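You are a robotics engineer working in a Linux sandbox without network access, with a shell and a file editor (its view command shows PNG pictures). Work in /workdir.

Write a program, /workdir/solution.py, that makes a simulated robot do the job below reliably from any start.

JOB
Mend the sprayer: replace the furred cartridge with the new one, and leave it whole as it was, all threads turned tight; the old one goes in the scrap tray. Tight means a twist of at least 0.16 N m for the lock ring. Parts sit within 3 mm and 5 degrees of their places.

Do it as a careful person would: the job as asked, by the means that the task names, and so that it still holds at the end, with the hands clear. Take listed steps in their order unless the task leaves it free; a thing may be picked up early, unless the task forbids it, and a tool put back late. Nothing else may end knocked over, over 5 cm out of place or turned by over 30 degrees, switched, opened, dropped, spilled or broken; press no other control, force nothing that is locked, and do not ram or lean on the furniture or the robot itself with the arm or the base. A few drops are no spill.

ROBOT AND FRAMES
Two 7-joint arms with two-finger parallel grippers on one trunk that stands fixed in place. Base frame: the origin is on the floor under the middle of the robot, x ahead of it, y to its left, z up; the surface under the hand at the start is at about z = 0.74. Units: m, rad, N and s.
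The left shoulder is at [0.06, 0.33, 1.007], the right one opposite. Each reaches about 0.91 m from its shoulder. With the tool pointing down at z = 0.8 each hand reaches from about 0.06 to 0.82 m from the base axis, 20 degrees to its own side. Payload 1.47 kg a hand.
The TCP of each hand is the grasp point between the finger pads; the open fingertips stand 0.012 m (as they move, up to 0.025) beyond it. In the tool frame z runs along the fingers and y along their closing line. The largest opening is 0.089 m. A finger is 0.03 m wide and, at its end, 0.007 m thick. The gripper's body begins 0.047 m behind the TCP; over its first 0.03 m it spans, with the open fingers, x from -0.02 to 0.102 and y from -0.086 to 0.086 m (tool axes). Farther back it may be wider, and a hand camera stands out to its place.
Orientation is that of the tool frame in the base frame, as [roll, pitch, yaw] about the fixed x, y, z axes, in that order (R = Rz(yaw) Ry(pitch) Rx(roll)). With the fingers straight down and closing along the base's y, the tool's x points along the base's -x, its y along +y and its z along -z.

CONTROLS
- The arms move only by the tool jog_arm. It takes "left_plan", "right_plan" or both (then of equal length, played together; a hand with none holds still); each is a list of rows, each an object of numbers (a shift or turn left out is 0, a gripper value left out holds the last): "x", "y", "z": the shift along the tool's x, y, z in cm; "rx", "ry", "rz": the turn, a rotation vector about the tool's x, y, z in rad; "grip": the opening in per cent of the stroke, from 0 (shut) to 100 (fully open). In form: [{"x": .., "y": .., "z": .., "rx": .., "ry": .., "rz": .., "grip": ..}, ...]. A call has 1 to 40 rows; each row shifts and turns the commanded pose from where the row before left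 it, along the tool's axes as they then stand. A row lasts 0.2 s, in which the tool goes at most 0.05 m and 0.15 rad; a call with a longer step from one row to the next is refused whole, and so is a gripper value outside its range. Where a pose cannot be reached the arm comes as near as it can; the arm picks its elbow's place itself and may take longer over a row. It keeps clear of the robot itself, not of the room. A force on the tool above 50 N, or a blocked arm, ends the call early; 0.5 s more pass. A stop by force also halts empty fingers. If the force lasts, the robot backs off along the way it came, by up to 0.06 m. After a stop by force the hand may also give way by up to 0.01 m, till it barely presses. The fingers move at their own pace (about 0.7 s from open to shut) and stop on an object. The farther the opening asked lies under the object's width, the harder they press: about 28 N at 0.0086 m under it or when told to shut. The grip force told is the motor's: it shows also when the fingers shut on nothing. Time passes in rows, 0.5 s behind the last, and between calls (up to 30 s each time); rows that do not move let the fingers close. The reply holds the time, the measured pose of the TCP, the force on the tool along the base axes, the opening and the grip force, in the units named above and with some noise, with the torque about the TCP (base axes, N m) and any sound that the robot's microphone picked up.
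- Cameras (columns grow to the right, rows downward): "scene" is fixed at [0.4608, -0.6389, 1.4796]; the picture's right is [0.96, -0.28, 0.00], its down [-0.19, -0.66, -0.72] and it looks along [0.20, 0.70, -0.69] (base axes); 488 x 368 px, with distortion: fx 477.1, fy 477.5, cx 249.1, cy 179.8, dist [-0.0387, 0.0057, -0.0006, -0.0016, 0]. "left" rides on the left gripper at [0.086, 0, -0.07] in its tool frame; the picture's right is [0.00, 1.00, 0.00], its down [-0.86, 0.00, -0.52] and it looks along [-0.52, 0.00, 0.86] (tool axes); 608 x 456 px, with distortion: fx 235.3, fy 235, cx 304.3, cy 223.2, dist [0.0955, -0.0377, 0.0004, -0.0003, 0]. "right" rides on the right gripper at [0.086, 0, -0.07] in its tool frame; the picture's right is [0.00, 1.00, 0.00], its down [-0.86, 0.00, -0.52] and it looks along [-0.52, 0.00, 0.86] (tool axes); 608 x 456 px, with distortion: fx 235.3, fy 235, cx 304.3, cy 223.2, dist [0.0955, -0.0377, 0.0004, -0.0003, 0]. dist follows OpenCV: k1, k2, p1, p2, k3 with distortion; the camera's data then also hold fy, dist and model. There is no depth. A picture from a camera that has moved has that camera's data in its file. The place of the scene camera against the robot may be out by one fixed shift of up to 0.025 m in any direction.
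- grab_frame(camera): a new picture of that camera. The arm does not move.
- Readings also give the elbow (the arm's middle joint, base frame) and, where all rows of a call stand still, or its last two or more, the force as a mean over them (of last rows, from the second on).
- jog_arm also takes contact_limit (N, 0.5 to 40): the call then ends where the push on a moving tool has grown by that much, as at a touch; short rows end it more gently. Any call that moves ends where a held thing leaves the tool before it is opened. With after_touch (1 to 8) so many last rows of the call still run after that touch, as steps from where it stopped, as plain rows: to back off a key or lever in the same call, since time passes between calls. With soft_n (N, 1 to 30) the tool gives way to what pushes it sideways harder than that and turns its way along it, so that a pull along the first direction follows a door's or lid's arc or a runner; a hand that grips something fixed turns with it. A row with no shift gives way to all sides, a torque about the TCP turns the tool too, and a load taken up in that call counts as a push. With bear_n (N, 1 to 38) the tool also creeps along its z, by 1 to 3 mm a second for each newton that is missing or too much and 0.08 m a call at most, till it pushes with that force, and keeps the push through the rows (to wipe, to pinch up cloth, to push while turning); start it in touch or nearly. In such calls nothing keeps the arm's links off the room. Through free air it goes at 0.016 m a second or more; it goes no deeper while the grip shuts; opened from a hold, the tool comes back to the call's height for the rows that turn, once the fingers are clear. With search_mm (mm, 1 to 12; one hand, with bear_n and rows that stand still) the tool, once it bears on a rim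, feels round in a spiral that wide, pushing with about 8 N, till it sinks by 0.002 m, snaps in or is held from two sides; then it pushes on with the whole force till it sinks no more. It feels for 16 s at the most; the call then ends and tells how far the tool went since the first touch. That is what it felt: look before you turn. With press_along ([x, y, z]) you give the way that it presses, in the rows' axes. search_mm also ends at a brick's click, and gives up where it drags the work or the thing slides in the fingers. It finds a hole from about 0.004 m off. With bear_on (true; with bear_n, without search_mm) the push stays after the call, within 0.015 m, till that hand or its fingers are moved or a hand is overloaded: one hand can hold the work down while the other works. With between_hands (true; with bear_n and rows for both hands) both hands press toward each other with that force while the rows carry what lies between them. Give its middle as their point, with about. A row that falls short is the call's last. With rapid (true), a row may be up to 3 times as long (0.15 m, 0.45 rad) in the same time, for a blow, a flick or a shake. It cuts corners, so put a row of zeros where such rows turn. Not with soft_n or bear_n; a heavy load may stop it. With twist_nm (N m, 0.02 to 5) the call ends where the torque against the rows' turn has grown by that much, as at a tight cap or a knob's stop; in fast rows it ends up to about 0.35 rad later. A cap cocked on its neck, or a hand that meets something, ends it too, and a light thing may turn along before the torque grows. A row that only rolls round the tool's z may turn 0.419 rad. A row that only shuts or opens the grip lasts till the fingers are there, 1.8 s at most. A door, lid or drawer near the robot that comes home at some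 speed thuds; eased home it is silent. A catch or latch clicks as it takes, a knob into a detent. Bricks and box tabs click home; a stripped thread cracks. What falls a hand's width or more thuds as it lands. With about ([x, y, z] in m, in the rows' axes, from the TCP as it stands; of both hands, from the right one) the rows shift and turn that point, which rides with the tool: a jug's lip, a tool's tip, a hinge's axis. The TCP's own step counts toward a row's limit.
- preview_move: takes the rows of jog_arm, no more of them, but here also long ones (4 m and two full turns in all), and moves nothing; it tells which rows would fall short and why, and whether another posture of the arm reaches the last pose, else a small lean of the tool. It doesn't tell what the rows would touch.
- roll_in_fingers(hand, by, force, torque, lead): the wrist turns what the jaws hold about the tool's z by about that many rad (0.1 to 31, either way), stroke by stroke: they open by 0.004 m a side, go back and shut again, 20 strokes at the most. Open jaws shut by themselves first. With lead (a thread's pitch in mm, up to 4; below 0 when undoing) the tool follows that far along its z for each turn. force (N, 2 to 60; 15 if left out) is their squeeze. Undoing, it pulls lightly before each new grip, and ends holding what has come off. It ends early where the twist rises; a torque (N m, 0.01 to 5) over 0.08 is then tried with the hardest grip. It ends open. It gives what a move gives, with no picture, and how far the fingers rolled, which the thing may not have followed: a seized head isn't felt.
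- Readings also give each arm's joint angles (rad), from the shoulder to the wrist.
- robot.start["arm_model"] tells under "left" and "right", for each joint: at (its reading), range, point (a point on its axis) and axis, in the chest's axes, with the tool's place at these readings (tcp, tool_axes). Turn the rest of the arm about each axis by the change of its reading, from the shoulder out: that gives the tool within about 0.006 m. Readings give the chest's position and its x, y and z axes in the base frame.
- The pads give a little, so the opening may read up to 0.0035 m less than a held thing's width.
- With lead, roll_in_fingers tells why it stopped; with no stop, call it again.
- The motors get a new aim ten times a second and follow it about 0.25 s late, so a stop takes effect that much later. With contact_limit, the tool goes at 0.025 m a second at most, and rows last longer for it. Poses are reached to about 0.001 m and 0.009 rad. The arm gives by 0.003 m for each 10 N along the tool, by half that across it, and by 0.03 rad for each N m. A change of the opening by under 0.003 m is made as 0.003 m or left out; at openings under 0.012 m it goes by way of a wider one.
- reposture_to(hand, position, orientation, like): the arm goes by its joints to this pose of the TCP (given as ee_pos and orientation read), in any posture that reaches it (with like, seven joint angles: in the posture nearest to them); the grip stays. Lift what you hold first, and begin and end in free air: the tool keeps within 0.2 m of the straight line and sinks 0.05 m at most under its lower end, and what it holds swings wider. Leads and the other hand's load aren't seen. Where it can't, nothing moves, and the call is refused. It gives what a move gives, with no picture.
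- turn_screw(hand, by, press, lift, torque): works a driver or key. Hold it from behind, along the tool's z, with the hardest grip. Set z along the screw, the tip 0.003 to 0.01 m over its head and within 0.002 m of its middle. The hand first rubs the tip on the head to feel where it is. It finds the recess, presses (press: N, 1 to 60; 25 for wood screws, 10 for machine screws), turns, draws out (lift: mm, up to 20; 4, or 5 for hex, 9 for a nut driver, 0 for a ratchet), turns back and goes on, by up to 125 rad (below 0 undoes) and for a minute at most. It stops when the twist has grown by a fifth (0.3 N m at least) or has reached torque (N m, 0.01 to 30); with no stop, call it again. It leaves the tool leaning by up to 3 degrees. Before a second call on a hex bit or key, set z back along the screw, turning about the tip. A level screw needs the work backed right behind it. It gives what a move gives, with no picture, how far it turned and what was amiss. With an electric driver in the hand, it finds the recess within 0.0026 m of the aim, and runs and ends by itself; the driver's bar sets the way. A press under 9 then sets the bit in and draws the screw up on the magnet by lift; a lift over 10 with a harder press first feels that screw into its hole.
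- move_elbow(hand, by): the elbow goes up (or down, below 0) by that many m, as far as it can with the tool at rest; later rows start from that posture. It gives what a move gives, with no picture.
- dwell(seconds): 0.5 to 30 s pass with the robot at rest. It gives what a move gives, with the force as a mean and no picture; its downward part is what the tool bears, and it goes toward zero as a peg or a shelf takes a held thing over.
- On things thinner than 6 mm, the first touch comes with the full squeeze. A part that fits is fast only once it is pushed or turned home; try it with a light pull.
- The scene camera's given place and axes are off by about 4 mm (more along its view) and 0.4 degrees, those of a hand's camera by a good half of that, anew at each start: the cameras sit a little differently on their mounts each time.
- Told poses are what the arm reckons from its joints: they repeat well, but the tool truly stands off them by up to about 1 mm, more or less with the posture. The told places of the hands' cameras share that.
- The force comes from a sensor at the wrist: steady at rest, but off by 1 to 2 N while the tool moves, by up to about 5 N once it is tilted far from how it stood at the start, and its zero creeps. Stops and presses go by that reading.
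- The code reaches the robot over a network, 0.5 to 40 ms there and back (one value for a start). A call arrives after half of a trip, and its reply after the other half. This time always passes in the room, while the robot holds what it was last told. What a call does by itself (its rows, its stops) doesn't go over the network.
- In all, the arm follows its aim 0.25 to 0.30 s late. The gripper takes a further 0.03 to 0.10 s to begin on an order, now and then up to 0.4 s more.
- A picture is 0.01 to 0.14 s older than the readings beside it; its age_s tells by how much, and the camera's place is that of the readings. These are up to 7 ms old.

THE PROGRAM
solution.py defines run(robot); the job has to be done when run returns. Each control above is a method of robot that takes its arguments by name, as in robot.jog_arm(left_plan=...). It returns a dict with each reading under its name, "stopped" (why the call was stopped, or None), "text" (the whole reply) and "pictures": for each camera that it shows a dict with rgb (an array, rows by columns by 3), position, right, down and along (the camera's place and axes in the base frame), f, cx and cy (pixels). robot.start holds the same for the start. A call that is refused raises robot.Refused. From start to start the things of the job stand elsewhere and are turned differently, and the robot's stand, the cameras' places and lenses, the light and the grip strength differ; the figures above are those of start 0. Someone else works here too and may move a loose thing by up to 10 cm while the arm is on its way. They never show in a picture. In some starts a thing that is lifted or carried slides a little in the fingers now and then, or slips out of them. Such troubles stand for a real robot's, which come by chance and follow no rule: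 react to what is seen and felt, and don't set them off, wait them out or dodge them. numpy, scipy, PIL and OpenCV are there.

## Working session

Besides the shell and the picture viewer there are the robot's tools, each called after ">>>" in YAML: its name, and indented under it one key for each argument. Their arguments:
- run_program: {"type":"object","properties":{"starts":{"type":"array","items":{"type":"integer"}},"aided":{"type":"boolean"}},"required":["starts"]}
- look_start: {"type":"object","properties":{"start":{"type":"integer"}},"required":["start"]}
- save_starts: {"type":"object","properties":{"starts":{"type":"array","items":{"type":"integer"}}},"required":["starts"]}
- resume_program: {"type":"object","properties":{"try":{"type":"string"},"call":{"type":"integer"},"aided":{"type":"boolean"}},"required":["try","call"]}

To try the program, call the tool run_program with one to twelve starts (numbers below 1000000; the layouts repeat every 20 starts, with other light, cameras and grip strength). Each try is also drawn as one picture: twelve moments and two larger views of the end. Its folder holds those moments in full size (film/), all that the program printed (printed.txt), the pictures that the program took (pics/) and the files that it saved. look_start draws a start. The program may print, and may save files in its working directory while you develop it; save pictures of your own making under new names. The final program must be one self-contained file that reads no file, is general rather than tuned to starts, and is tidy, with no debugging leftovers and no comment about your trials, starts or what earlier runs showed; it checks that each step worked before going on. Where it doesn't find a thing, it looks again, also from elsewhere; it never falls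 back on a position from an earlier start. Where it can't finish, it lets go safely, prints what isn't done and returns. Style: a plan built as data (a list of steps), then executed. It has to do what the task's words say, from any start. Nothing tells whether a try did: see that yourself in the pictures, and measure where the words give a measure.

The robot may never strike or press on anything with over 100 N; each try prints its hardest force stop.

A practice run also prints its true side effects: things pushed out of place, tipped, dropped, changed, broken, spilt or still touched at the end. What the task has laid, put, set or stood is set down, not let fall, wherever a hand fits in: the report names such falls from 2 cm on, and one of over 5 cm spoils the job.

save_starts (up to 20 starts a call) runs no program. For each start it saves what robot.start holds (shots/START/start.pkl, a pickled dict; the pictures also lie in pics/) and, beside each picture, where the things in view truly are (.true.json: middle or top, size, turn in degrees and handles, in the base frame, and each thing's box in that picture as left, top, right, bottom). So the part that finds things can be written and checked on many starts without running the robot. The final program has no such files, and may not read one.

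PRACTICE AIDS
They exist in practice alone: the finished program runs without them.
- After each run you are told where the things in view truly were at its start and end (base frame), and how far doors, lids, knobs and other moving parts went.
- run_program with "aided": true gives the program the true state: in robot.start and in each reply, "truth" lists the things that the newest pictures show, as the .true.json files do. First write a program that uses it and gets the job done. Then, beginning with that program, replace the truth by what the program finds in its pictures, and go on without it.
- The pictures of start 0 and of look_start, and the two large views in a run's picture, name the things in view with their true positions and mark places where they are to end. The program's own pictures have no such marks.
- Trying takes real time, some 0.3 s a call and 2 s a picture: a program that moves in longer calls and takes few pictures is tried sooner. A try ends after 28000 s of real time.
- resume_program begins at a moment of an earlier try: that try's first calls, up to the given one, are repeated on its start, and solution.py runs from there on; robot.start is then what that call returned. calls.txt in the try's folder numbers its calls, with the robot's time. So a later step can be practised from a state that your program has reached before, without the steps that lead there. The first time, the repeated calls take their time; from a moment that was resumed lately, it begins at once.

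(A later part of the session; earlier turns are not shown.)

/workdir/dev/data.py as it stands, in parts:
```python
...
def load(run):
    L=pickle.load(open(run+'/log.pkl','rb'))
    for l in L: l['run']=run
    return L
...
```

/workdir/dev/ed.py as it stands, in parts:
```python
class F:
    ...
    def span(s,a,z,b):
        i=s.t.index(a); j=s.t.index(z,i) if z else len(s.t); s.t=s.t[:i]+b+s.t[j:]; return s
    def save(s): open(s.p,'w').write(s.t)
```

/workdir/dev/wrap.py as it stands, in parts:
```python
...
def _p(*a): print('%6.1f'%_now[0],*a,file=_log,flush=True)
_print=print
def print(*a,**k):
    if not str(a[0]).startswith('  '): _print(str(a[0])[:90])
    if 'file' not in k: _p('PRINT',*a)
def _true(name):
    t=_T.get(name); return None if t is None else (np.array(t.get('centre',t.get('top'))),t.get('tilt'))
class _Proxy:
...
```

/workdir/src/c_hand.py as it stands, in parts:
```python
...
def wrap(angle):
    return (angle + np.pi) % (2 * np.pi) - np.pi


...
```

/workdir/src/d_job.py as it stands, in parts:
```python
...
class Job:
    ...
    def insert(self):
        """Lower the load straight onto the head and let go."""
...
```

```bash
cd /workdir; sed -n 1,330p src/d_job.py
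```

```text
# ----------------------------------------------------------------------------------- the job

STACK = (NEW, SWIRL, ROSE, LOCK, BUMPER)     # the head, from the inside out
SURE = 0.45                                  # the least score of a part that counts as seen
PITCH, THREAD = 0.002, 0.005                 # the lock ring's thread: pitch and length
TIGHT = 0.25                                 # N m; the job asks for 0.16 at least
# Where a hand looks over the table from: ahead of its shoulder, inward of it, and its tilt.
LOOKOUTS = ((0.40, 0.20, 0.6), (0.26, 0.20, 0.35), (0.42, -0.06, 0.5))

Grip = namedtuple("Grip", "hand point rotation tilt opening squeeze width")


def slant(part, axis):
    """The tilt of the hand that would stand a part upright, given its axis in the tool's frame."""
    angle = np.arctan2(axis[0], -axis[2])
    return wrap(2 * (angle - 0.3)) / 2 + 0.3 if part.two_way else angle


def overhang(part, angle):
    """How much of a slant is past the hand's tilt, as a share of what the part rights by itself."""
    return abs(angle - np.clip(angle, MIN_TILT, MAX_TILT)) / (0.6 * np.arctan2(2 * part.radius, part.height))


class Job:
    """What is known of the scene, and the steps of the plan."""

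    def __init__(self, robot):
        self.hands = [Hand(robot, "left"), Hand(robot, "right")]
        self.hand = None          # the hand that is out over the table
        self.worker = None        # the hand that works on the head, fingers straight down
        self.axis = {}            # the head's axis as each hand reckons it
        self.head = None
        self.places = {}          # where each part was last seen
        self.fitted = {OLD, SWIRL, ROSE, LOCK, BUMPER}
        self.overview, self.close_up = [], []
        self.plate = self.tray = None
        self.blocked = []         # spots where a finger came down on something
        self.misses = []          # where the fingers didn't find the part of this step
        self.shaken = False       # whether trouble may have undone the step before
        self.snapped = False      # whether the bumper was heard to go home

    # Looking

    def use(self, hand):
        if self.hand not in (None, hand):
            self.hand.rest()
        self.hand = hand
        return hand

    def nearest_hand(self, spot):
        """The hand that is best placed to look at spot."""
        return min(self.hands, key=lambda hand: hand.tilt_for(at(spot, HIGH)) - 0.25 * (hand is self.worker)
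                   - 0.05 * (hand is self.hand))

    def look_over(self, lookouts):
        views = []
        for hand in sorted(self.hands, key=lambda hand: hand is not self.hand):
            self.use(hand).rise()
            hand.grip(0.0)
            for ahead, inward, tilt in lookouts:
                point = at(hand.shoulder + [ahead, -inward * np.sign(hand.shoulder[1]), 0], TABLE + 0.3)
                hand.travel(point, hand.stance(point, tilt))
                views.append(hand.look())
            hand.grip(STROKE)
        return views

    def table(self):
        """The spots of the table that a hand can get to."""
        spots = grid(np.array([0.55, 0.0, 0.0]), 0.7, 0.005).reshape(-1, 3)
        near = np.min([apart(spots, hand.shoulder) for hand in self.hands], 0) < 0.8
        return spots[near & (spots[:, 0] > 0.2) & (spots[:, 0] < (0.9 if self.head is None else self.head[0] + 0.19))]

    def vacant(self, part, spots):
        """Those of spots where the part could lie: not in the place of the head or of another part."""
        taken = [self.head] + [place for other, place in self.places.items() if other is not part]
        return spots[apart(spots[..., None, :], taken).min(-1) > 0.012 + part.radius]

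    def inspect(self, part, spot, hand=None):
        """Look closely at spot.  The part's pose if it is there, else None."""
        hand = self.use(hand or self.nearest_hand(spot))
        views = self.close_up = hand.look_round(spot)
        poses = []
        searches = [(self.vacant(part, grid(spot, 0.036, 0.003)), rests(part, 12))]
        if apart(spot, self.head) < 0.05:
            axis, seated, top = self.axis[hand], part.seat + part.height / 2, self.top(part)
            pose = polish(part, views, at(axis, seated + 0.001), UP, (0.0007, 0.0007, 0.004, 0.02))
            poses.append(pose._replace(score=pose.score + 0.05))
            stuck = [(height, UP) for height in np.arange(seated + 0.005, top + part.height / 2, 0.005)]
            searches.append((grid(axis, 0.021, 0.003), stuck + rests(part, 8, top)))

        def credit(pose):
            return pose.score - 0.1 * sum(np.linalg.norm(pose.centre - missed) < 0.008 for missed in self.misses)

        if not poses or credit(poses[0]) < 0.75:
            poses += [pose for spots, ways in searches if spots.size for pose in detect(part, views, spots, ways)]
        pose = max(poses, key=credit, default=None)
        if not pose or credit(pose) < SURE:
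            return None
        if part.two_way and pose.axis[2] < 0:
            pose = pose._replace(axis=-pose.axis)
        self.places[part] = pose.centre
        return pose

    def find(self, part):
        """The part's pose: where it was, else on the head, else wherever a search turns it up."""
        spot = self.places.pop(part, self.head)
        pose = self.inspect(part, spot)
        if not pose and apart(spot, self.head) >= 0.05:
            pose = self.inspect(part, self.head)
        views = []
        for lookouts in (LOOKOUTS[:1], LOOKOUTS[1:]):
            if not pose:
                views += self.look_over(lookouts)
                spots = likely_spots(part, views, self.vacant(part, self.table()), rests(part, 4), 3 * len(lookouts))
                pose = next(filter(None, (self.inspect(part, spot) for spot in spots)), None)
        if not pose:
            raise GiveUp(f"the {part.name} is nowhere to be seen")
        if not self.on_head(pose):
            self.fitted.discard(part)
        return pose

    def find_tray(self):
        """The middle of the scrap tray, from a look straight down on it."""
        for lookouts in ((), LOOKOUTS[:1], LOOKOUTS):
            if lookouts:
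                red = patch(self.look_over(lookouts), RED, at(self.head, TABLE + 0.02), 0.55)
                self.tray = rectangle(red) if len(red) > 150 else None
            if self.tray is not None:
                spot = at(self.tray.mean(0), HIGH)
                views = self.use(self.nearest_hand(spot)).look_round(spot)
                red = patch(views[:1], RED, at(spot, TABLE + 0.028), 0.2)
                if len(red) > 400:
                    self.tray = rectangle(red)
                    return at(self.tray.mean(0), TABLE)
        raise GiveUp("the scrap tray is nowhere to be seen")

    def on_head(self, pose):
        return apart(pose.centre, self.head) < 0.03 and pose.centre[2] > TABLE + 0.06

    def proud(self, part, pose):
        """How far the part stands over its seat; infinite unless it sits straight on the head."""
        straight = apart(pose.centre, self.axis[self.hand]) < 0.003 and lean(pose.axis) < 0.08
        return pose.centre[2] - part.height / 2 - part.seat if straight and self.on_head(pose) else np.inf

    # Room to move

    def top(self, but=None):
        """The height of the head as it now stands."""
        return max(part.seat + part.height for part in self.fitted - {but} | {BORE})

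    def obstacles(self, but):
        """What stands on the table, as columns: x, y, radius and height."""
        columns = [(*self.head[:2], 0.03, self.top())]
        for corners, height in ((self.plate, TABLE + 0.055), (self.tray, TABLE + 0.03)):
            if corners is not None:
                columns += [(*(a + (b - a) * t), 0.005, height)
                            for a, b in zip(corners, np.roll(corners, 1, 0)) for t in np.arange(16) / 16]
        columns += [(*place[:2], max(part.radius, part.height / 2), place[2] + max(part.radius, part.height / 2))
                    for part, place in self.places.items() if part is not but]
        return np.array(columns + [(*spot[:2], 0.004, TABLE + 0.02) for spot in self.blocked])

    @staticmethod
    def headroom(points, columns, margin):
        """The least height of points over the columns that they come within margin of."""
        over = apart(points[:, None], columns) < columns[:, 2] + margin
        return np.where(over, points[:, 2:] - columns[:, 3], 1.0).min()

    def free_spot(self, hand, tilt, within):
        """A bare spot near the head where the hand can set down its load, and the orientation there."""
        part = hand.load.part
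        spots = grid(at(self.head, TABLE), 0.4, 0.005)
        cost = apart(spots, self.head) + clutter(self.overview, spots, 0.05 + 0.03 * (abs(tilt) > 0.4))
        cost += (apart(spots, hand.shoulder) > within) + (spots[..., 0] > self.head[0] + 0.02)
        spots, columns = spots.reshape(-1, 3), self.obstacles(part)
        points = hand_points(min(hand.width + 0.025, STROKE), hand.load)
        for spot in spots[np.argsort(cost.ravel())[:4000:3]]:
            rotation = hand.stance(spot, tilt)
            placed = points @ rotation.T
            point = spot - at(rotation @ hand.load.centre, placed[:, 2].min())
            if (np.all(apart(spot, columns) > columns[:, 2] + 0.055)
                    and self.headroom(point + placed, columns, 0.012) > 0.005
                    and all(arm.reaches(at(point, z), arm.stance(point, angle))
                            for arm, angle in ((hand, tilt), (self.worker, 0)) for z in (point[2], HIGH))):
                return spot, rotation
        raise GiveUp(f"there is no room to set down the {part.name}")

    # Handling

    def grips(self, hand, part, pose, goal):
        """The ways for this hand to take the part, with their costs; toward goal if there is one."""
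        upright, on_head = lean(pose.axis) < 0.5, self.on_head(pose)
        on_side = abs(pose.axis[2]) < 0.7
        by_wall = part is BUMPER and not on_head and not on_side
        width = 0.009 if by_wall else 2 * part.radius
        opening = 0.024 if by_wall else min(width + 0.022, STROKE)
        outward, columns = hand.heading(pose.centre), self.obstacles(part)
        along = np.arctan2(pose.axis[1], pose.axis[0])
        headings = along + np.array([0, np.pi]) if on_side else outward + np.arange(-6, 7) * 0.4
        tilts = (MIN_TILT, MIN_TILT / 2, 0, 0.1, 0.2, 0.3, 0.4, 0.5) + ((0.8, MAX_TILT) if on_side else ())
        foot = pose.centre[2] - (part.radius if on_side else part.height / 2)
        for heading in headings:
            roll = abs(wrap(heading - outward))
            for tilt in tilts:
                rotation = orientation(heading, tilt)
                if by_wall:
                    point = at(pose.centre + 0.025 * rotation[:, 1], foot + part.height + 0.0155)
                elif upright:
                    point = at(pose.centre, foot + part.hold + 0.01 * abs(tilt))
                else:
                    tip = finger_length(width)
                    low = foot + 0.002 + tip * np.cos(tilt) + 0.015 * abs(np.sin(tilt))
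                    point = pose.centre - rotation[:, 2] * max((low - pose.centre[2]) / np.cos(tilt), tip - 0.009)
                ends = [(point, rotation), (at(point, HIGH), rotation)]
                if goal is not None:
                    ends.append((at(goal, HIGH), hand.stance(goal, tilt)))
                if roll > MAX_ROLL or not all(hand.reaches(*end) for end in ends):
                    continue
                cost = 2 * abs(tilt) + (tilt < 0)
                if on_side and goal is None:
                    cost = 0.3 * abs(tilt) + min(overhang(part, slant(part, rotation.T @ pose.axis)), 2.5)
                cost += 0.2 * roll + 0.3 * (hand is not self.worker)
                if not on_head:
                    room = self.headroom(point + hand_points(opening) @ rotation.T, columns, 0.004)
                    tips = [(x, side * (opening / 2 + y), finger_length(width))
                            for x in np.arange(-0.015, 0.016, 0.003) for y in (0, 0.004, 0.008) for side in (-1, 1)]
                    view = self.close_up[0]
                    edges = view.at(view.busy(), point + np.array(tips) @ rotation.T)
                    cost += (room < 0.002) * (3 - 50 * room) + 3 * np.mean(edges > 0.6)
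                squeeze = width - 0.01 if part is BUMPER and on_head else 0.0
                yield cost, Grip(hand, point, rotation, tilt, opening, squeeze, width)

    def best_grip(self, part, pose, goal=None, hands=None):
        ways = [way for hand in hands or self.hands for way in self.grips(hand, part, pose, goal)]
        return min(ways, key=lambda way: way[0])[1] if ways else None

    def pick(self, part, pose, grip, goal=None):
        """Take the part, measure how it sits in the fingers, and lift it free."""
        hand = grip.hand
        if hand is not self.hand:
            pose = self.inspect(part, pose.centre, hand)
            grip = pose and self.best_grip(part, pose, goal, [hand])
            if not grip:
                raise Trouble(f"the {hand.side} hand can't take the {part.name}")
        on_head = self.on_head(pose)
        hand.travel(at(grip.point, max(HIGH, grip.point[2] + 0.02)), grip.rotation)
        hand.grip(grip.opening)
        clear = pose.centre[2] + max(part.radius, part.height / 2) + 0.03
        hand.settle(at(grip.point, min(clear, hand.aim[0][2])), grip.rotation)
        if hand.feel(grip.point[2], 6) and hand.position[2] > grip.point[2] + 0.004:
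            if not on_head:
                self.blocked += [hand.position + side * (grip.opening / 2 + 0.004) * hand.rotation[:, 1] for side in (-1, 1)]
            raise Trouble(f"the fingers came down on something by the {part.name}")
        hand.settle(grip.point, grip.rotation)
        hand.grip(grip.squeeze)
        if abs(hand.width - grip.width) > 0.005 and not (part is BUMPER and hand.width > 0.012):
            hand.release(grip.opening)
            self.misses.append(pose.centre)
            raise Trouble(f"the fingers missed the {part.name}")
        centre = hand.rotation.T @ (pose.centre - hand.position)
        centre[1] = (grip.rotation.T @ (pose.centre - grip.point))[1]
        hand.load = Load(part, centre, hand.rotation.T @ pose.axis)
        hand.check_load()
        if on_head:
            if hand.feel(hand.position[2] + 0.014, 35 if part is BUMPER else 10):
                hand.move(grip.point)
                hand.release(grip.opening)
                return False
            self.fitted.discard(part)
        return True

    def carry(self, spot, rotation):
        """Bring the load over spot, no higher than what lies in the way calls for."""
        hand = self.hand
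        part = hand.load.part
        points, columns = hand_points(hand.width, hand.load), self.obstacles(part)
        poses = hand.line(spot - rotation @ hand.load.centre, rotation, 0.015)
        heights = []
        for point, turned in poses:
            placed = at(point, 0) + points @ turned.T
            heights.append(max(TABLE + 0.04 - placed[:, 2].min(), 0.016 - self.headroom(placed, columns, 0.015)))
        steps = np.arange(len(poses))
        heights = np.max(np.array(heights) - 0.02 * abs(steps[:, None] - steps), 1)
        try:
            hand.move(at(hand.aim[0], heights[0]), step=0.015)
            hand.follow([hand.aim] + [(at(point, z), turned) for (point, turned), z in zip(poses[1:], heights[1:])])
        finally:
            self.places[part] = hand.position

    def set_down(self, spot, rotation):
        """Carry the load to spot, lower it till it touches, and let go."""
        hand = self.hand
        load = hand.load
        self.carry(spot, rotation)
        self.places[load.part] = at(spot, TABLE + load.part.height / 2)
        hand.feel(TABLE - 0.005 - (hand_points(hand.width, load) @ rotation.T)[:, 2].min(), 4)
        hand.release(hand.width + 0.022)
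        hand.rise()

    def hand_over(self):
        """Pass the load to the other hand, which takes it by its other end."""
        giver = self.hand
        taker, = (hand for hand in self.hands if hand is not giver)
        part = giver.load.part
        meeting = np.array([0.42, 0.0, TABLE + 0.25])
        for hand in (giver, taker):
            rotation = orientation(-np.sign(hand.shoulder[1]) * np.pi / 2, np.pi / 2) @ turn(UP * np.pi / 4)
            hand.swing(meeting - 0.15 * rotation[:, 2], rotation)
        try:
            taker.grip(2 * part.radius + 0.022)
            giver.settle(meeting)
            centre, axis = giver.held_pose()
            point = centre + axis * (part.hold - part.height / 2)
            taker.settle(point + 0.03 * axis)
            taker.follow(taker.line(point, taker.aim[1], 0.003), contact_limit=5)
            taker.grip(0.0)
            if abs(taker.width - 2 * part.radius) > 0.005:
                raise Trouble(f"the {taker.side} hand missed the {part.name}")
            taker.load = Load(part, taker.rotation.T @ (centre - taker.position) * [0, 0, 1], -UP)
            self.hand, giver.load = taker, None
        finally:
            for hand in sorted(self.hands, key=lambda hand: hand is self.hand):
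                if not hand.load:
                    hand.release(STROKE)
                hand.jog([{"z": -2.5}] * 4)
                hand.rest()

    def park_load(self):
        """Set the load down on the bare table: upright, or else near by for another grip."""
        part = self.hand.load.part
```

```bash
cd /workdir; sed -n 331,800p src/d_job.py
```

```text
        if self.hand.load.axis[2] > 0.8 and not part.two_way:
            self.hand_over()
        tilt, within = slant(part, self.hand.load.axis), 0.8
        if overhang(part, tilt) > 1:
            tilt, within = wrap(2 * tilt + np.pi) / 2, 0.5
        self.set_down(*self.free_spot(self.hand, np.clip(tilt, MIN_TILT, MAX_TILT) * (abs(tilt) > 0.05), within))

    def park(self, part, pose):
        grip = self.best_grip(part, pose)
        if not grip:
            raise GiveUp(f"the {part.name} is out of reach")
        if self.pick(part, pose, grip):
            self.park_load()
        elif part is LOCK:
            self.turn_ring(-2 * MAX_ROLL, THREAD)
        else:
            raise Trouble(f"the {part.name} doesn't come off")

    def insert(self):
        """Lower the load straight onto the head and let go."""
        hand = self.hand
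        part, axis = hand.load.part, self.axis[hand]
        tilt = slant(part, hand.load.axis)
        rotation = hand.stance(axis, tilt if abs(tilt) > 0.03 else 0)
        self.carry(axis, rotation)
        if hand.check_load(0.016) < 0.2 or lean(hand.held_pose()[1]) > 0.06:
            raise Trouble(f"the {part.name} has shifted in the fingers")
        offset = rotation @ hand.load.centre - UP * part.height / 2
        hand.settle(at(axis, self.top() + 0.006) - offset, rotation)
        depth = part.seat + (THREAD if part is LOCK else 0) - 0.003 - offset[2]
        if part is BUMPER:
            depth = self.top() + 0.001 + finger_length(hand.width)
        for _ in range(3):
            if not hand.feel(depth, 10) or hand.position[2] < depth + 0.005:
                break
        if hand.position[2] > depth + 0.005:
            hand.check_load(0.03)
            if hand.held_pose()[0][2] - part.height / 2 > (self.top() + part.seat) / 2:
                raise Trouble(f"the {part.name} doesn't go in")
        hand.release(hand.width + (0.013 if part is BUMPER else 0.022))
        hand.rise()

    def take_ring(self, roll, height):
        """Grip the lock ring anew, with the wrist at that roll and the ring so high over its seat."""
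        hand = self.use(self.worker)
        point = at(self.axis[hand], LOCK.seat + LOCK.hold + height)
        hand.grip(2 * LOCK.radius + 0.018)
        if hand.position[2] > point[2] + 0.01:
            hand.travel(at(point, HIGH), hand.stance(point))
            hand.move(point)
        hand.settle(point, turn(UP * (roll - hand.roll)) @ hand.aim[1])
        idle = hand.twist
        hand.grip(0.0)
        if abs(hand.width - 2 * LOCK.radius) > 0.005:
            hand.release(STROKE)
            raise Trouble("the fingers missed the lock ring")
        return idle

    def turn_ring(self, angle, height, **options):
        """One stroke along the thread, tightening if angle is above 0.  Tells how far, and if it stopped."""
        self.take_ring(angle / 2, height)
        hand = self.hand
        (point, rotation), roll = hand.aim, hand.roll
        lead = np.clip(angle / (2 * np.pi) * PITCH, height - THREAD - 0.0005, height + 0.0005)
        stopped = hand.follow([(point - UP * lead * t, turn(-UP * angle * t) @ rotation)
                               for t in np.linspace(0, 1, int(abs(angle) / 0.14) + 2)], **options)
        hand.release(2 * LOCK.radius + 0.018)
        return abs(hand.roll - roll if stopped else angle), stopped

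    def snug(self):
        """Turn the lock ring on in small steps.  Tells whether the twist got to TIGHT."""
        idle = self.take_ring(0.5, 0.0)
        hand, twists = self.hand, [0.0]
        while len(twists) < 30 and np.mean(twists[-2:]) < TIGHT:
            point, rotation = hand.aim
            hand.follow([hand.aim, (point, turn(-UP * 0.04) @ rotation)], twist_nm=1.0)
            twists.append(hand.twist - idle)
        hand.release(2 * LOCK.radius + 0.018)
        return np.mean(twists[-2:]) >= TIGHT

    # The steps.  Each looks first; it returns True if its aim is met, else it acts and is called again.

    def survey(self, _):
        """Find the head and the trays, and note where the table is bare."""
        for hand in self.hands:
            hand.rest()
        seat = [(BUMPER.seat + BUMPER.height / 2, UP)]
        for lookouts in (LOOKOUTS[:2], LOOKOUTS[2:]):
            self.overview += self.look_over(lookouts)
            for spot in likely_spots(BUMPER, self.overview, self.table(), seat, 2):
                views = self.use(self.nearest_hand(spot)).look_round(spot)
                pose = detect(BUMPER, views[2:], grid(spot, 0.03, 0.003), seat)[0]
                if pose.score > SURE + 0.15:
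                    self.head = pose.centre
                    break
            if self.head is not None:
                break
        else:
            raise GiveUp("the sprayer is nowhere to be seen")
        self.worker = min(self.hands, key=lambda hand: hand.tilt_for(at(self.head, HIGH + 0.015)))
        self.places = {part: self.head for part in self.fitted}
        plate = patch(self.overview, DARK_GREEN, at(self.head, TABLE + 0.005), 0.18)
        red = patch(self.overview, RED, at(self.head, TABLE + 0.02), 0.55)
        self.plate = rectangle(plate) if len(plate) > 50 else None
        self.tray = rectangle(red) if len(red) > 150 else None
        for spot in likely_spots(NEW, self.overview, self.table(), rests(NEW, 4), 1):
            self.places[NEW] = at(spot, TABLE + NEW.height / 2)
        return True

    def calibrate(self, _):
        """Work out how each camera sits, and the head's axis, from views of the bumper from all round."""
        height = BUMPER.seat + BUMPER.height / 2
        rim = BUMPER.radius * level(np.arange(4) * np.pi / 2) + UP * BUMPER.height / 2
        for hand in sorted(self.hands, key=lambda hand: hand is self.worker):
            tilt = hand.tilt_for(at(self.head, HIGH + 0.015))
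            if tilt == np.inf:
                self.axis[hand] = self.head
                continue
            views = self.use(hand).look_round(self.head)
            for roll in MAX_ROLL * np.array([-1, -0.5, 0.5, 1]):
                hand.move(at(self.head, HIGH - 0.005), hand.stance(self.head, tilt, roll))
                views.append(hand.look())
            point = at(self.head - 0.08 * level(hand.heading(self.head)), HIGH + 0.07)
            hand.rise(HIGH + 0.01)
            hand.move(point, hand.stance(point, tilt))
            views.append(hand.look())
            poses = [detect(BUMPER, [view], grid(self.head, 0.018, 0.003), [(height, UP)])[0] for view in views]
            seen = [(view, view.project(pose.centre + rim)) for view, pose in zip(views, poses) if pose.score > SURE]
            if len(seen) < 5:
                raise Trouble(f"the {hand.side} camera doesn't show the bumper well")

            def misfit(x):
                hand.mount[:] = x[2:]
                errors = [view.project(at(x, height) + rim) - pixels for view, pixels in seen]
                return np.r_[np.ravel(errors) / 0.7, x[2:5] / 0.003, x[5:] / 0.004]

            best = least_squares(misfit, np.r_[self.head[:2], hand.mount], x_scale=0.003, loss="soft_l1").x
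            hand.mount[:] = best[2:]
            self.axis[hand] = at(best, height)
        self.head = self.axis[self.worker]
        return True

    def take_off(self, part):
        pose = self.find(part)
        if not self.on_head(pose):
            return True
        self.park(part, pose)

    def unscrew(self, part):
        height = 0.0
        while height < THREAD:
            height += self.turn_ring(-2 * MAX_ROLL, height)[0] / (2 * np.pi) * PITCH
        return self.proud(part, self.find(part)) > THREAD - 0.002

    def scrap(self, part):
        tray = self.find_tray()
        pose = self.find(part)
        if cv2.pointPolygonTest(self.tray.astype(np.float32), tuple(pose.centre[:2]), True) > 0:
            return True
        grip = self.best_grip(part, pose, tray)
        if not grip:
            self.park(part, pose)
        elif self.pick(part, pose, grip, tray):
            self.set_down(tray, self.hand.stance(tray, grip.tilt))

    def fit(self, part):
        pose = self.find(part)
        if self.proud(part, pose) < {LOCK: THREAD + 0.004, BUMPER: 0.006}.get(part, 0.003):
            self.fitted.add(part)
            return True
        self.fitted.discard(part)
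        grip = None
        if lean(pose.axis) < 0.05 and not self.on_head(pose):
            if self.shaken and part is not NEW:
                self.carry_out(Job.fit, STACK[STACK.index(part) - 1])
                return False
            grip = self.best_grip(part, pose, self.head, None if part is NEW else [self.worker])
        if not grip or (grip.tilt and part is not NEW):
            self.park(part, pose)
        elif self.pick(part, pose, grip, self.head):
            self.insert()

    def tighten(self, part):
        if self.shaken:
            self.carry_out(Job.fit, part)
        height = THREAD
        for _ in range(8):
            angle, stopped = self.turn_ring(2 * MAX_ROLL, height, twist_nm=0.09)
            height = max(0.0, height - angle / (2 * np.pi) * PITCH)
            if stopped and self.snug():
                if self.proud(part, self.find(part)) < 0.004:
                    return True
                self.turn_ring(-2 * MAX_ROLL, height)
                raise Trouble("the lock ring went tight before it was home")
        raise Trouble("the lock ring doesn't go tight")

    def press(self, part):
        if self.shaken:
            self.carry_out(Job.fit, part)
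        hand = self.use(self.worker)
        point = at(self.axis[hand], part.seat + part.height + 0.03)
        hand.travel(at(point, HIGH), hand.stance(point))
        hand.grip(2 * part.radius - 0.012)
        hand.settle(point)
        self.snapped |= "snap" in hand.jog([{"z": 0.0}] * 14, bear_n=24, soft_n=2)["text"]
        for _ in range(3):
            hand.jog([{"z": -0.3}] * 2)
        hand.aim = hand.position, hand.rotation
        if self.proud(part, self.find(part)) > (0.003 if self.snapped else 0.001):
            raise Trouble("the rubber bumper isn't home")
        return True

    def clear_hands(self, _):
        self.hand.rest()
        return True

    # Running the plan

    def recover(self):
        """Leave the hand empty and above everything."""
        hand = self.hand
        for _ in range(3):
            try:
                if hand and hand.load:
                    self.park_load()
                if hand:
                    if hand.width > 0.004:
                        hand.release(hand.width + 0.015)
                    hand.rise()
                    hand.robot.dwell(seconds=3)
                return
            except Trouble as trouble:
                print(f"  {trouble}")

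    def carry_out(self, step, part):
        self.shaken, self.misses = False, []
        for _ in range(10):
            try:
                if step(self, part):
                    return
            except Trouble as trouble:
                print(f"  {trouble}; trying again")
                self.recover()
                self.shaken = True
        raise GiveUp("too many tries")


PLAN = (
    (Job.survey, None),
    (Job.calibrate, None),
    (Job.take_off, BUMPER),
    (Job.unscrew, LOCK),
    (Job.take_off, LOCK),
    (Job.take_off, ROSE),
    (Job.take_off, SWIRL),
    (Job.scrap, OLD),
    (Job.fit, NEW),
    (Job.fit, SWIRL),
    (Job.fit, ROSE),
    (Job.fit, LOCK),
    (Job.tighten, LOCK),
    (Job.fit, BUMPER),
    (Job.press, BUMPER),
    (Job.clear_hands, None),
)


def describe(step, part):
    return step.__name__.replace("_", " ") + (f" the {part.name}" if part else "")


def run(robot):
    job = Job(robot)
    for number, (step, part) in enumerate(PLAN):
        try:
            job.carry_out(step, part)
        except (GiveUp, robot.Refused) as reason:
            print(f"Stopped: {reason}.  Not done: {'; '.join(describe(*entry) for entry in PLAN[number:])}.")
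            job.recover()
            return
    print("The sprayer is mended.")
```

```bash
cd /workdir; cat src/b_vision.py; cat dev/ed.py dev/zoomat.py dev/data.py; ls runs/020_start3 | head -20; wc runs/020_start*/dev.txt
```

```text
# ------------------------------------------------------------------------------------ seeing

def sample(image, pixels):
    """Interpolated values of image at an array of (column, row) positions."""
    flat = pixels.reshape(-1, 2).astype(np.float32)
    padded = np.pad(flat, ((0, -len(flat) % 1024), (0, 0))).reshape(-1, 1024, 2)
    values = cv2.remap(image, padded, None, cv2.INTER_LINEAR)
    tail = image.shape[2:]
    return values.reshape(-1, *tail)[:len(flat)].reshape(*pixels.shape[:-1], *tail)


class View:
    """A picture with its camera.  mount corrects the camera's told shift and turn."""

    def __init__(self, picture, mount):
        self.picture, self.mount = picture, mount
        self.rgb = cv2.GaussianBlur(picture["rgb"].astype(np.float32), (0, 0), 0.7)
        self.clear = np.ones(self.rgb.shape[:2], np.float32)
        self.maps = {}

    def camera(self):
        axes = np.array([self.picture[key] for key in ("right", "down", "along")]).T
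        return self.picture["position"] + axes @ self.mount[:3], axes @ turn(self.mount[3:])

    def project(self, points):
        eye, axes = self.camera()
        local = (points - eye) @ axes
        depth = np.maximum(local[..., 2], 1e-3)
        x, y = local[..., 0] / depth, local[..., 1] / depth
        r2 = np.minimum(x * x + y * y, 2.6)
        lens = self.picture
        k1, k2, p1, p2, _ = lens["dist"]
        radial = 1 + k1 * r2 + k2 * r2 * r2
        u = x * radial + 2 * p1 * x * y + p2 * (r2 + 2 * x * x)
        v = y * radial + p1 * (r2 + 2 * y * y) + 2 * p2 * x * y
        return np.stack([u * lens["f"] + lens["cx"], v * lens["fy"] + lens["cy"]], -1)

    def across(self, points, tangents):
        """The pixels of points on an edge, and the edge's normals there."""
        pixels = self.project(points)
        along = unit(self.project(points + 1e-4 * tangents) - pixels)
        return pixels, along[..., ::-1] * [1, -1]

    def scale(self, point):
        """Pixels per metre at point."""
        return self.picture["f"] / np.linalg.norm(point - self.camera()[0])

    def edges(self, blur):
        """The squared contrast of edges, as a vector of twice their direction."""
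        if blur not in self.maps:
            tone = cv2.GaussianBlur(np.log(self.rgb + 25), (0, 0), blur)
            gy, gx = np.gradient(tone, axis=(0, 1))
            both = np.dstack([(gx * gx - gy * gy).mean(2), (2 * gx * gy).mean(2)])
            self.maps[blur] = both * (blur * blur + 1.0)
        return self.maps[blur]

    def busy(self):
        """The contrast of edges of any direction, from 0 to 1."""
        if "busy" not in self.maps:
            self.maps["busy"] = np.tanh(np.sqrt(np.linalg.norm(self.edges(1.0), axis=2)) / 0.08)
        return self.maps["busy"]

    def at(self, image, points):
        """The values of image where it shows these points; 0 where they are hidden."""
        return sample(image * self.clear, self.project(points))

    def likeness(self, colour):
        """How well each pixel fits colour, from 0 to 1; the picture's median counts as grey."""
        if colour not in self.maps:
            rgb = self.rgb / np.median(self.rgb[:300:4, ::4], axis=(0, 1))
            tint = (rgb[..., ::2] - rgb[..., 1:2]) / (rgb.max(2, keepdims=True) + 0.1)
            if colour in (CHROME, BLACK):
                fit = np.exp(-(np.linalg.norm(tint, axis=2) / 0.2) ** 4)
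                light = rgb.mean(2)
                fit *= np.clip((0.8 - light if colour == BLACK else light - 0.2) / 0.25, 0, 1)
            else:
                share = tint @ colour / np.dot(colour, colour)
                off = np.linalg.norm(tint - share[..., None] * colour, axis=2)
                fit = np.clip(share / 0.3 - 1, 0, 1)
                if colour == FUR:
                    fit = np.maximum(fit, np.clip(share / 0.3 + 0.5, 0, 1) * self.busy())
                fit *= np.exp(-(off / 0.12) ** 4)
            self.maps[colour] = fit.astype(np.float32)
        return self.maps[colour]


EDGE, RIM, DOT, PLAIN, PAINT = range(5)


def outline(part, centres, axes, eye, spacing):
    """The part's circles and sides for many poses: points, tangents, which are seen, and roles."""
    toward = eye - centres
    rise = (toward * axes).sum(-1, keepdims=True)
    radial = toward - rise * axes
    away = np.linalg.norm(radial, axis=-1, keepdims=True) + 1e-9
    spacing = spacing * part.radius
    pieces = []
    for kind, r, h in part.circles:
        r, h = r / 1000, h / 1000 - part.height / 2
        count = max(8, round(2 * np.pi * r / spacing * {"dots": 2, "wall": 0.6}.get(kind, 1)))
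        angle = np.arange(count) * 2 * np.pi / count + 0 * away
        facing = np.cos(angle) * away > r * (1.6 if kind == "wall" else 1)
        beyond = (rise - h) * np.sign(h) > 0.3 * away
        seen = {"end": facing | beyond, "rim": facing ^ beyond, "step": facing, "wall": facing}.get(kind, beyond)
        role = {"rim": RIM, "dots": DOT, "plain": PLAIN, "wall": PAINT, "face": PAINT}.get(kind, EDGE)
        pieces.append(np.broadcast_arrays(angle, r, h, seen, role, False))
    for r, low, high in np.reshape(part.sides, (-1, 3)) / 1000:
        count = max(2, round((high - low) / spacing))
        h = np.tile(low + (np.arange(count) + 0.5) / count * (high - low) - part.height / 2, 2)
        angle = np.arccos(np.minimum(r / away, 1)) * np.repeat([-1, 1], count)
        pieces.append(np.broadcast_arrays(angle, r, h, away > 2 * r, EDGE, True))
    angle, r, h, seen, role, straight = (np.hstack(column) for column in zip(*pieces))
    u = unit(radial)[:, None]
    w = axes[:, None]
    v = np.cross(w, u)
    cos, sin = np.cos(angle)[..., None], np.sin(angle)[..., None]
    points = centres[:, None] + h[..., None] * w + r[..., None] * (cos * u + sin * v)
    return points, np.where(straight[..., None], w, cos * v - sin * u), seen, role[0]


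def rate(part, view, centres, axes, blur_m):
    """How well the picture shows the part in each of these poses, from 0 to 1."""
    if len(centres) > 2000:
        return np.hstack([rate(part, view, centres[i:i + 2000], axes[i:i + 2000], blur_m)
                          for i in range(0, len(centres), 2000)])
    blur = float(np.clip(round(2 * blur_m * view.scale(centres[0])) / 2, 0.5, 4))
    points, tangents, seen, role = outline(part, centres, axes, view.camera()[0], 0.3)
    pixels, normals = view.across(points, tangents)
    clear = sample(view.clear, pixels)
    edges = sample(view.edges(blur), pixels)
    nx, ny = normals[..., 0], normals[..., 1]
    contrast = np.sqrt(np.maximum(edges[..., 0] * (nx * nx - ny * ny) + edges[..., 1] * 2 * nx * ny, 0))

    def mean(values, *roles):
        used = seen & np.isin(role, roles)
        return (values * clear * used).sum(1) / (used.sum(1) + 1e-9)

    likeness, busy = view.likeness(part.colour), sample(view.busy(), pixels)
    # A rim can't be where the part's colour goes on to both sides of it.
    aside = 0.003 * view.scale(centres[0]) * normals
    inside = (role == RIM) * np.minimum(sample(likeness, pixels + aside), sample(likeness, pixels - aside))
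    shape = mean(np.tanh(contrast / 0.08) * (1 - inside), EDGE, RIM)
    pattern = 1 - 0.6 * (mean(1 - busy, DOT) + mean(busy, PLAIN))
    return shape * pattern * (0.2 + 0.8 * mean(sample(likeness, pixels), PAINT))


def match(part, view, centre, axis, reach):
    """For points of the outline, the nearest edge or dot within reach pixels across it."""
    points, tangents, seen, role = outline(part, centre[None], axis[None], view.camera()[0], 0.1)
    used = seen[0] & (role <= DOT)
    points = points[0, used]
    pixels, normals = view.across(points, tangents[0, used])
    steps = np.arange(-6, 6.01, 0.125)
    line = sample(view.rgb, pixels[:, None] + steps[:, None] * normals[:, None])
    grey = line.mean(2)
    slope = np.linalg.norm(np.roll(line, -6, 1) - np.roll(line, 6, 1), axis=2)
    ridge = grey - np.maximum(np.roll(grey, -20, 1), np.roll(grey, 20, 1))
    response = np.where((role[used] == DOT)[:, None], 2 * ridge, slope) / (grey.mean(1)[:, None] + 25)
    peak = (response >= np.roll(response, 1, 1)) & (response >= np.roll(response, -1, 1))
    response = np.maximum(response, 0) * peak * (abs(steps) <= reach)
    best = (np.tanh(response / 0.5) * np.exp(-0.5 * (steps / reach) ** 2)).argmax(1)
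    weights = np.clip((response[np.arange(len(best)), best] - 0.06) / 0.25, 0, 1)
    return points, pixels + steps[best][:, None] * normals, normals, weights * sample(view.clear, pixels)


def refine(part, views, centre, axis, slack, x=np.zeros(6)):
    """Robust least squares on matched edges.

    slack is the doubt in the guess along x, y, z and in its lean; x is where to begin, in slacks.
    """
    prior = np.r_[slack[:3], [slack[3]] * 3]

    def posed(x):
        return centre + (x * prior)[:3], turn((x * prior)[3:]) @ axis

    for reach in (2.5, 2, 1.5, 1.5):
        middle = posed(x)[0]
        matches = [match(part, view, *posed(x), reach) for view in views]

        def misfit(step):
            shift, spin = middle + step[:3], turn(step[3:])
            return np.hstack([((view.project(shift + (points - middle) @ spin.T) - found) * normals).sum(1)
                              for view, (points, found, normals, _) in zip(views, matches)])

        start = misfit(np.zeros(6))
        slopes = np.stack([(misfit(1e-5 * d) - start) / 1e-5 for d in np.eye(6)], 1) * prior
        weights = 0.3 * np.hstack([m[3] for m in matches])
        step = np.zeros(6)
        for _ in range(6):
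            w = weights / (1 + ((start + slopes @ step) / (0.35 * reach)) ** 2)
            step = np.linalg.solve(slopes.T @ (slopes * w[:, None]) + np.eye(6), -slopes.T @ (w * start) - x)
        x = x + step
    middle, direction = posed(x)
    return Pose(middle, direction, np.mean([rate(part, view, middle[None], direction[None], 0) for view in views]))


def polish(part, views, centre, axis, slack):
    """The best pose near a guess: a narrowing random search, then the edge fit."""
    random = np.random.default_rng(0)
    prior = np.r_[slack[:3], [slack[3]] * 3]
    x, spread = np.zeros(6), np.ones(6)
    for blur_m in (0.0012, 0.001, 0.0008, 0.0005, 0.0003):
        trials = x + spread * random.standard_normal((400, 6))
        trials[0] = x
        centres, axes = centre + (trials * prior)[:, :3], turn((trials * prior)[:, 3:]) @ axis
        scores = np.mean([rate(part, view, centres, axes, blur_m) for view in views], 0)
        best = trials[np.argsort(0.006 * (trials ** 2).sum(1) - scores)[:12]]
        x, spread = best[0], 0.7 * best.std(0) + 0.2 * spread
    return refine(part, views, centre, axis, slack, x)


def rests(part, directions, floor=TABLE + 0.002):
    """The ways in which a part may rest on a floor, as (height of its middle, axis)."""
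    standing = [(floor + part.height / 2, axis) for axis in ([UP] if part.two_way else [UP, -UP])]
    angles = np.arange(0, np.pi if part.two_way else 2 * np.pi, np.pi / directions)
    return standing + [(floor + part.radius, axis) for axis in level(angles)]


def detect(part, views, spots, ways):
    """Likely poses of a part over spots, given ways to rest as (height of its middle, axis)."""
    found = []
    for height, axis in ways:
        centres = spots.reshape(-1, 3) * [1, 1, 0] + UP * height
        axes = np.broadcast_to(axis, centres.shape)
        scores = np.mean([rate(part, view, centres, axes, 0.0016) for view in views], 0)
        found.append(Pose(centres[scores.argmax()], axis, scores.max()))
    found.sort(key=score_of, reverse=True)
    poses = []
    for upright, count, slack in ((True, 2, 0.005), (False, 2, 0.1)):
        guesses = [pose for pose in found if bool(pose.axis[2]) == upright][:count]
        poses += [polish(part, views, pose.centre, pose.axis, (0.002, 0.002, 0.003, slack)) for pose in guesses]
    # A pose that leans has to explain the pictures clearly better than one that doesn't.
    for guess in found[:2]:
        askew = polish(part, views, guess.centre, guess.axis, (0.003, 0.003, 0.004, 0.2))
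        if abs(lean(askew.axis) - lean(guess.axis)) > 0.17:
            poses.append(askew._replace(score=askew.score - 0.06))
    return poses


def likely_spots(part, views, spots, ways, count):
    """The spots where pictures from afar look most like the part, best first."""
    maps = np.zeros((len(views) + 1, len(spots)))
    for view, scores in zip(views, maps):
        size = 0.7 * part.radius * view.scale(at(spots.mean(0), TABLE))
        hint = cv2.GaussianBlur(view.likeness(part.colour) * view.busy() * view.clear, (0, 0), size)
        chosen = np.argsort(-view.at(hint, spots + UP * ways[0][0]))[:2000]
        for height, axis in ways:
            centres = spots[chosen] + UP * height
            rated = rate(part, view, centres, np.broadcast_to(axis, centres.shape), 0.002)
            scores[chosen] = np.maximum(scores[chosen], rated)
    scores = np.sort(maps, 0)[-2:].mean(0)
    for _ in range(count):
        best = scores.argmax()
        if scores[best] < 0.12:
            return
        yield spots[best]
        scores[apart(spots, spots[best]) < 0.035] = 0


def patch(views, colour, centre, reach):
    """The points of the largest patch of that colour at centre's height."""
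    points = grid(centre, reach, 0.004)
    mask = np.max([view.at(view.likeness(colour), points) for view in views], 0) > 0.5
    count, labels = cv2.connectedComponents(cv2.dilate(mask.astype(np.uint8), np.ones((5, 5))))
    sizes = np.bincount(labels[mask], minlength=count)
    return points[mask & (labels == sizes.argmax())]


def rectangle(points):
    """The corners of the smallest rectangle round points, seen from above."""
    return cv2.boxPoints(cv2.minAreaRect(points[:, :2].astype(np.float32) * 1000)).astype(float) / 1000


def clutter(views, spots, radius):
    """How far from bare the table is within radius of each spot of a grid with 5 mm steps."""
    bare = np.max([view.at(1 - view.busy(), spots) for view in views], 0)
    disc = cv2.getStructuringElement(cv2.MORPH_ELLIPSE, (2 * round(radius / 0.005) + 1,) * 2)
    return cv2.dilate(cv2.blur(1 - bare, (3, 3)), disc)

class F:
    def __init__(s,n): s.p='/workdir/src/'+n if '/' not in n else '/workdir/'+n; s.t=open(s.p).read()
    def sub(s,a,b):
        assert s.t.count(a)==1,(s.t.count(a),a); s.t=s.t.replace(a,b); return s
    def span(s,a,z,b):
        i=s.t.index(a); j=s.t.index(z,i) if z else len(s.t); s.t=s.t[:i]+b+s.t[j:]; return s
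    def save(s): open(s.p,'w').write(s.t)
import sys; sys.path.insert(0,'/workdir/dev')
from data import *
exec(open('/workdir/src/a_parts.py').read()+open('/workdir/src/b_vision.py').read())
def zoom(run,idx,point,size=60):
    L=load(run); T=[]
    for i in idx:
        l=L[i]; v=View(pic(l),l['mount'])
        c=v.project(np.array(point)); o=np.clip(np.round(c-size).astype(int),-250,600)
        im=np.pad(v.picture['rgb'][:,:,::-1],((300,300),(300,300),(0,0)))[o[1]+300:o[1]+300+2*size,o[0]+300:o[0]+300+2*size]
        im=cv2.resize(np.clip((im/255.)**0.75*280,0,255).astype('uint8'),(312,312),interpolation=cv2.INTER_CUBIC)
        cv2.putText(im,'%s %d'%(run[-10:],i),(3,14),0,0.5,(0,255,255),1); T.append(im)
    return T
def tile(T,cols=5):
    while len(T)%cols: T.append(T[0]*0)
    cv2.imwrite('/workdir/pics/v.png',np.vstack([np.hstack(T[k:k+cols]) for k in range(0,len(T),cols)]))
import pickle,cv2,numpy as np,glob
np.set_printoptions(precision=2, suppress=True, linewidth=200)
def load(run):
    L=pickle.load(open(run+'/log.pkl','rb'))
    for l in L: l['run']=run
    return L
def pic(l):
    return dict(l['cam'],rgb=cv2.imread(l['run']+'/'+l['file'])[:,:,::-1].copy())
RUNS=sorted(glob.glob('/workdir/runs/015_start*'))+['/workdir/runs/013_start17']
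calls.txt
d000.png
d001.png
d002.png
d003.png
d004.png
d005.png
d006.png
d007.png
d008.png
d009.png
d010.png
d011.png
d012.png
d013.png
d014.png
d015.png
d016.png
d017.png
d018.png
0 0 0 runs/020_start14/dev.txt
0 0 0 runs/020_start15/dev.txt
0 0 0 runs/020_start2/dev.txt
0 0 0 runs/020_start3/dev.txt
0 0 0 runs/020_start4/dev.txt
0 0 0 runs/020_start6/dev.txt
0 0 0 runs/020_start8/dev.txt
0 0 0 runs/020_start9/dev.txt
0 0 0 total
```

```bash
cd /workdir; python3 - <<'E'
import sys; sys.path.insert(0,'dev')
from ed import F
F('dev/wrap.py').span("def print(*a,**k):","def _true","""def print(*a,**k):
    if 'file' in k: return _print(*a,**k)
    _p('PRINT',*a)
    if not str(a[0]).startswith('  '): _print(str(a[0])[:90])
""").save()
E
cat > dev/ls.py <<'E'
import sys; sys.path.insert(0,'/workdir/dev')
from data import *
L=load(sys.argv[1]); name=sys.argv[2]; a=int(sys.argv[3]) if len(sys.argv)>3 else 0; b=int(sys.argv[4]) if len(sys.argv)>4 else 9999
last=None
for i,l in enumerate(L):
    if not a<=i<=b: continue
    t=l['truth'].get(name)
    s=(l['name'],l['tag'],l['side'],None if t is None else (tuple(np.round(t.get('centre',t.get('top')),3)),t.get('tilt')))
    if s!=last: print(i,'call',l['n'],s[0],s[1],s[2][0],None if t is None else (np.round(t.get('centre',t.get('top')),3).tolist(),t.get('tilt')),np.round(l['p'],3).tolist())
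    last=s
E
python3 -c "
import sys; sys.path.insert(0,'dev')
from data import *
L=load('runs/020_start3'); print(len(L)); print({k:v for k,v in L[5]['truth'].items()}.keys())"; for s in 3 6 15 9; do echo == $s; tail -n 400 runs/020_start$s/printed.txt | grep -v '^ *[0-9.]*$' | tail -20; done; ls runs/020_start3 | grep -v '^d[0-9]'
```

```text
144
dict_keys(['new cartridge', 'spray rose', 'lock ring', 'rubber bumper', 'spray scrap', 'scrap tray', 'sprayer leaflet', 'white parts tray'])
== 3
Stopped: too many tries.  Not done: fit the swirl ring; fit the spray rose; fit the lock r
== 6
Stopped: too many tries.  Not done: fit the swirl ring; fit the spray rose; fit the lock r
== 15
Stopped: too many tries.  Not done: fit the new cartridge; fit the swirl ring; fit the spr
== 9
Stopped: there is no room to set down the new cartridge.  Not done: fit the new cartridge;
xy(robot))
         ~~~~^^^^^^^^^^^^^^^
  File "solution.py", line 1222, in run
    job.recover()
    ~~~~~~~~~~~^^
  File "solution.py", line 1168, in recover
    self.park_load()
    ~~~~~~~~~~~~~~^^
  File "solution.py", line 1310, in g
    return park(s)
  File "solution.py", line 949, in park_load
    self.set_down(*self.free_spot(self.hand, np.clip(tilt, MIN_TILT, MAX_TILT) * (abs(tilt) > 0.05), within))
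                   ~~~~~~~~~~~~~~^^^^^^^^^^^^^^^^^^^^^^^^^^^^^^^^^^^^^^^^^^^^^^^^^^^^^^^^^^^^^^^^^^^^^^^^^^^
  File "solution.py", line 799, in free_spot
    raise GiveUp(f"there is no room to set down the {part.name}")
<run_path>.GiveUp: there is no room to set down the new cartridge
calls.txt
dev.txt
film
film.png
log.pkl
pics
printed.txt
solution.py
```

```bash
cd /workdir; python3 - <<'E'
import sys; sys.path.insert(0,'dev')
from data import *
for s in (3,6):
    L=load('runs/020_start%d'%s)
    names=set()
    for l in L: names|=set(l['truth'])
    print(names)
E
grep -v '^ *[0-9.]*$' runs/020_start3/printed.txt | head; sed -n '300,330p' runs/020_start3/calls.txt | cut -c1-200
```

```text
{'white parts tray', 'swirl ring', 'scrap tray', 'lock ring', 'spray scrap', 'spray rose', 'new cartridge', 'rubber bumper', 'furred cartridge', 'sprayer leaflet'}
{'white parts tray', 'swirl ring', 'scrap tray', 'lock ring', 'spray scrap', 'spray rose', 'new cartridge', 'rubber bumper', 'furred cartridge', 'sprayer leaflet'}
Stopped: too many tries.  Not done: fit the swirl ring; fit the spray rose; fit the lock r
300 448.7 s jog_arm
301 449.9 s jog_arm
302 449.9 s grab_frame
303 451.7 s jog_arm
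304 454.8 s jog_arm
305 458.2 s jog_arm
306 459.4 s jog_arm
307 460.9 s jog_arm
308 462.1 s jog_arm
309 463.2 s jog_arm
310 463.2 s grab_frame
311 464.4 s jog_arm
312 464.4 s grab_frame
313 466.4 s jog_arm
314 466.4 s grab_frame
315 468.4 s jog_arm
316 468.4 s grab_frame
317 469.6 s jog_arm
318 469.6 s grab_frame
319 471.6 s jog_arm
320 471.6 s grab_frame
321 476.1 s jog_arm
322 478.9 s reposture_to
323 481.0 s jog_arm
324 481.0 s grab_frame
325 483.0 s jog_arm
326 483.0 s grab_frame
327 484.2 s jog_arm
328 484.2 s grab_frame
329 488.1 s jog_arm
330 489.2 s jog_arm
```

```bash
cd /workdir; python3 dev/ls.py runs/020_start3 "swirl ring" 60 | head -40; python3 dev/ls.py runs/020_start6 "swirl ring" 60 | head -60;
```

```text
60 call 227 take off the swirl ring look_round l ([0.557, 0.124, 0.75], 180) [0.547, 0.213, 0.89]
62 call 233 scrap the furred cartridge look_round r ([0.557, 0.124, 0.75], 180) [0.563, -0.181, 0.889]
65 call 241 scrap the furred cartridge look_round l ([0.557, 0.124, 0.75], 180) [0.55, 0.112, 0.891]
68 call 249 scrap the furred cartridge look_round r ([0.557, 0.124, 0.75], 180) [0.559, 0.036, 0.889]
71 call 261 scrap the furred cartridge check_load r ([0.557, 0.124, 0.75], 180) [0.621, 0.081, 0.847]
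72 call 273 scrap the furred cartridge look_round r ([0.557, 0.124, 0.75], 180) [0.566, -0.182, 0.889]
75 call 281 scrap the furred cartridge look_round l ([0.557, 0.124, 0.75], 180) [0.569, -0.01, 0.889]
78 call 289 scrap the furred cartridge look_round r ([0.557, 0.124, 0.75], 180) [0.561, -0.047, 0.888]
81 call 302 scrap the furred cartridge check_load r ([0.557, 0.124, 0.75], 180) [0.627, -0.012, 0.767]
82 call 310 scrap the furred cartridge look_round r ([0.557, 0.124, 0.75], 180) [0.568, -0.183, 0.889]
88 call 324 fit the new cartridge look_round l ([0.557, 0.124, 0.75], 180) [0.448, 0.22, 0.89]
91 call 335 fit the new cartridge check_load l ([0.557, 0.124, 0.75], 180) [0.519, 0.203, 0.789]
93 call 345 fit the new cartridge look_round l ([0.557, 0.124, 0.75], 180) [0.55, 0.112, 0.889]
96 call 351 fit the swirl ring look_round l ([0.557, 0.124, 0.75], 180) [0.487, 0.154, 0.89]
99 call 359 fit the swirl ring look_round r ([0.557, 0.124, 0.75], 180) [0.501, 0.073, 0.889]
102 call 376 fit the swirl ring look_round l ([0.557, 0.124, 0.75], 180) [0.487, 0.154, 0.89]
105 call 382 fit the new cartridge look_round l ([0.557, 0.124, 0.75], 180) [0.55, 0.113, 0.89]
60 call 228 take off the swirl ring look_over r ([0.69, 0.084, 0.756], 162) [0.46, -0.13, 1.041]
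61 call 232 take off the swirl ring look_round l ([0.69, 0.084, 0.756], 162) [0.625, 0.116, 0.89]
64 call 240 scrap the furred cartridge look_round r ([0.69, 0.084, 0.756], 162) [0.562, -0.224, 0.887]
67 call 248 scrap the furred cartridge look_round l ([0.69, 0.084, 0.756], 162) [0.55, 0.065, 0.89]
70 call 256 scrap the furred cartridge look_round r ([0.69, 0.084, 0.756], 162) [0.557, -0.012, 0.89]
73 call 267 scrap the furred cartridge check_load r ([0.69, 0.084, 0.756], 162) [0.62, 0.031, 0.844]
74 call 279 scrap the furred cartridge look_round r ([0.69, 0.084, 0.756], 162) [0.566, -0.223, 0.891]
80 call 293 scrap the furred cartridge look_round l ([0.69, 0.084, 0.756], 162) [0.553, 0.065, 0.892]
83 call 300 scrap the furred cartridge look_over l ([0.69, 0.084, 0.756], 162) [0.461, 0.13, 1.04]
84 call 305 scrap the furred cartridge look_over r ([0.69, 0.084, 0.756], 162) [0.461, -0.129, 1.039]
85 call 308 scrap the furred cartridge look_round r ([0.69, 0.084, 0.756], 162) [0.606, -0.1, 0.889]
88 call 321 scrap the furred cartridge check_load r ([0.69, 0.084, 0.756], 162) [0.685, -0.068, 0.771]
89 call 329 scrap the furred cartridge look_round r ([0.69, 0.084, 0.756], 162) [0.568, -0.224, 0.89]
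95 call 343 fit the new cartridge look_round l None [0.471, 0.22, 0.889]
98 call 356 fit the new cartridge check_load l None [0.549, 0.203, 0.789]
99 call 359 fit the new cartridge check_load l ([0.69, 0.084, 0.756], 162) [0.62, 0.03, 0.879]
100 call 367 fit the new cartridge look_round l ([0.69, 0.084, 0.756], 162) [0.553, 0.066, 0.889]
103 call 373 fit the swirl ring look_round l ([0.69, 0.084, 0.756], 162) [0.62, 0.11, 0.89]
106 call 390 fit the swirl ring look_round l ([0.69, 0.086, 0.755], 167) [0.621, 0.112, 0.89]
109 call 409 fit the swirl ring look_round l ([0.688, 0.087, 0.755], 163) [0.62, 0.114, 0.891]
112 call 425 fit the swirl ring look_round l ([0.687, 0.09, 0.754], 166) [0.619, 0.115, 0.89]
```

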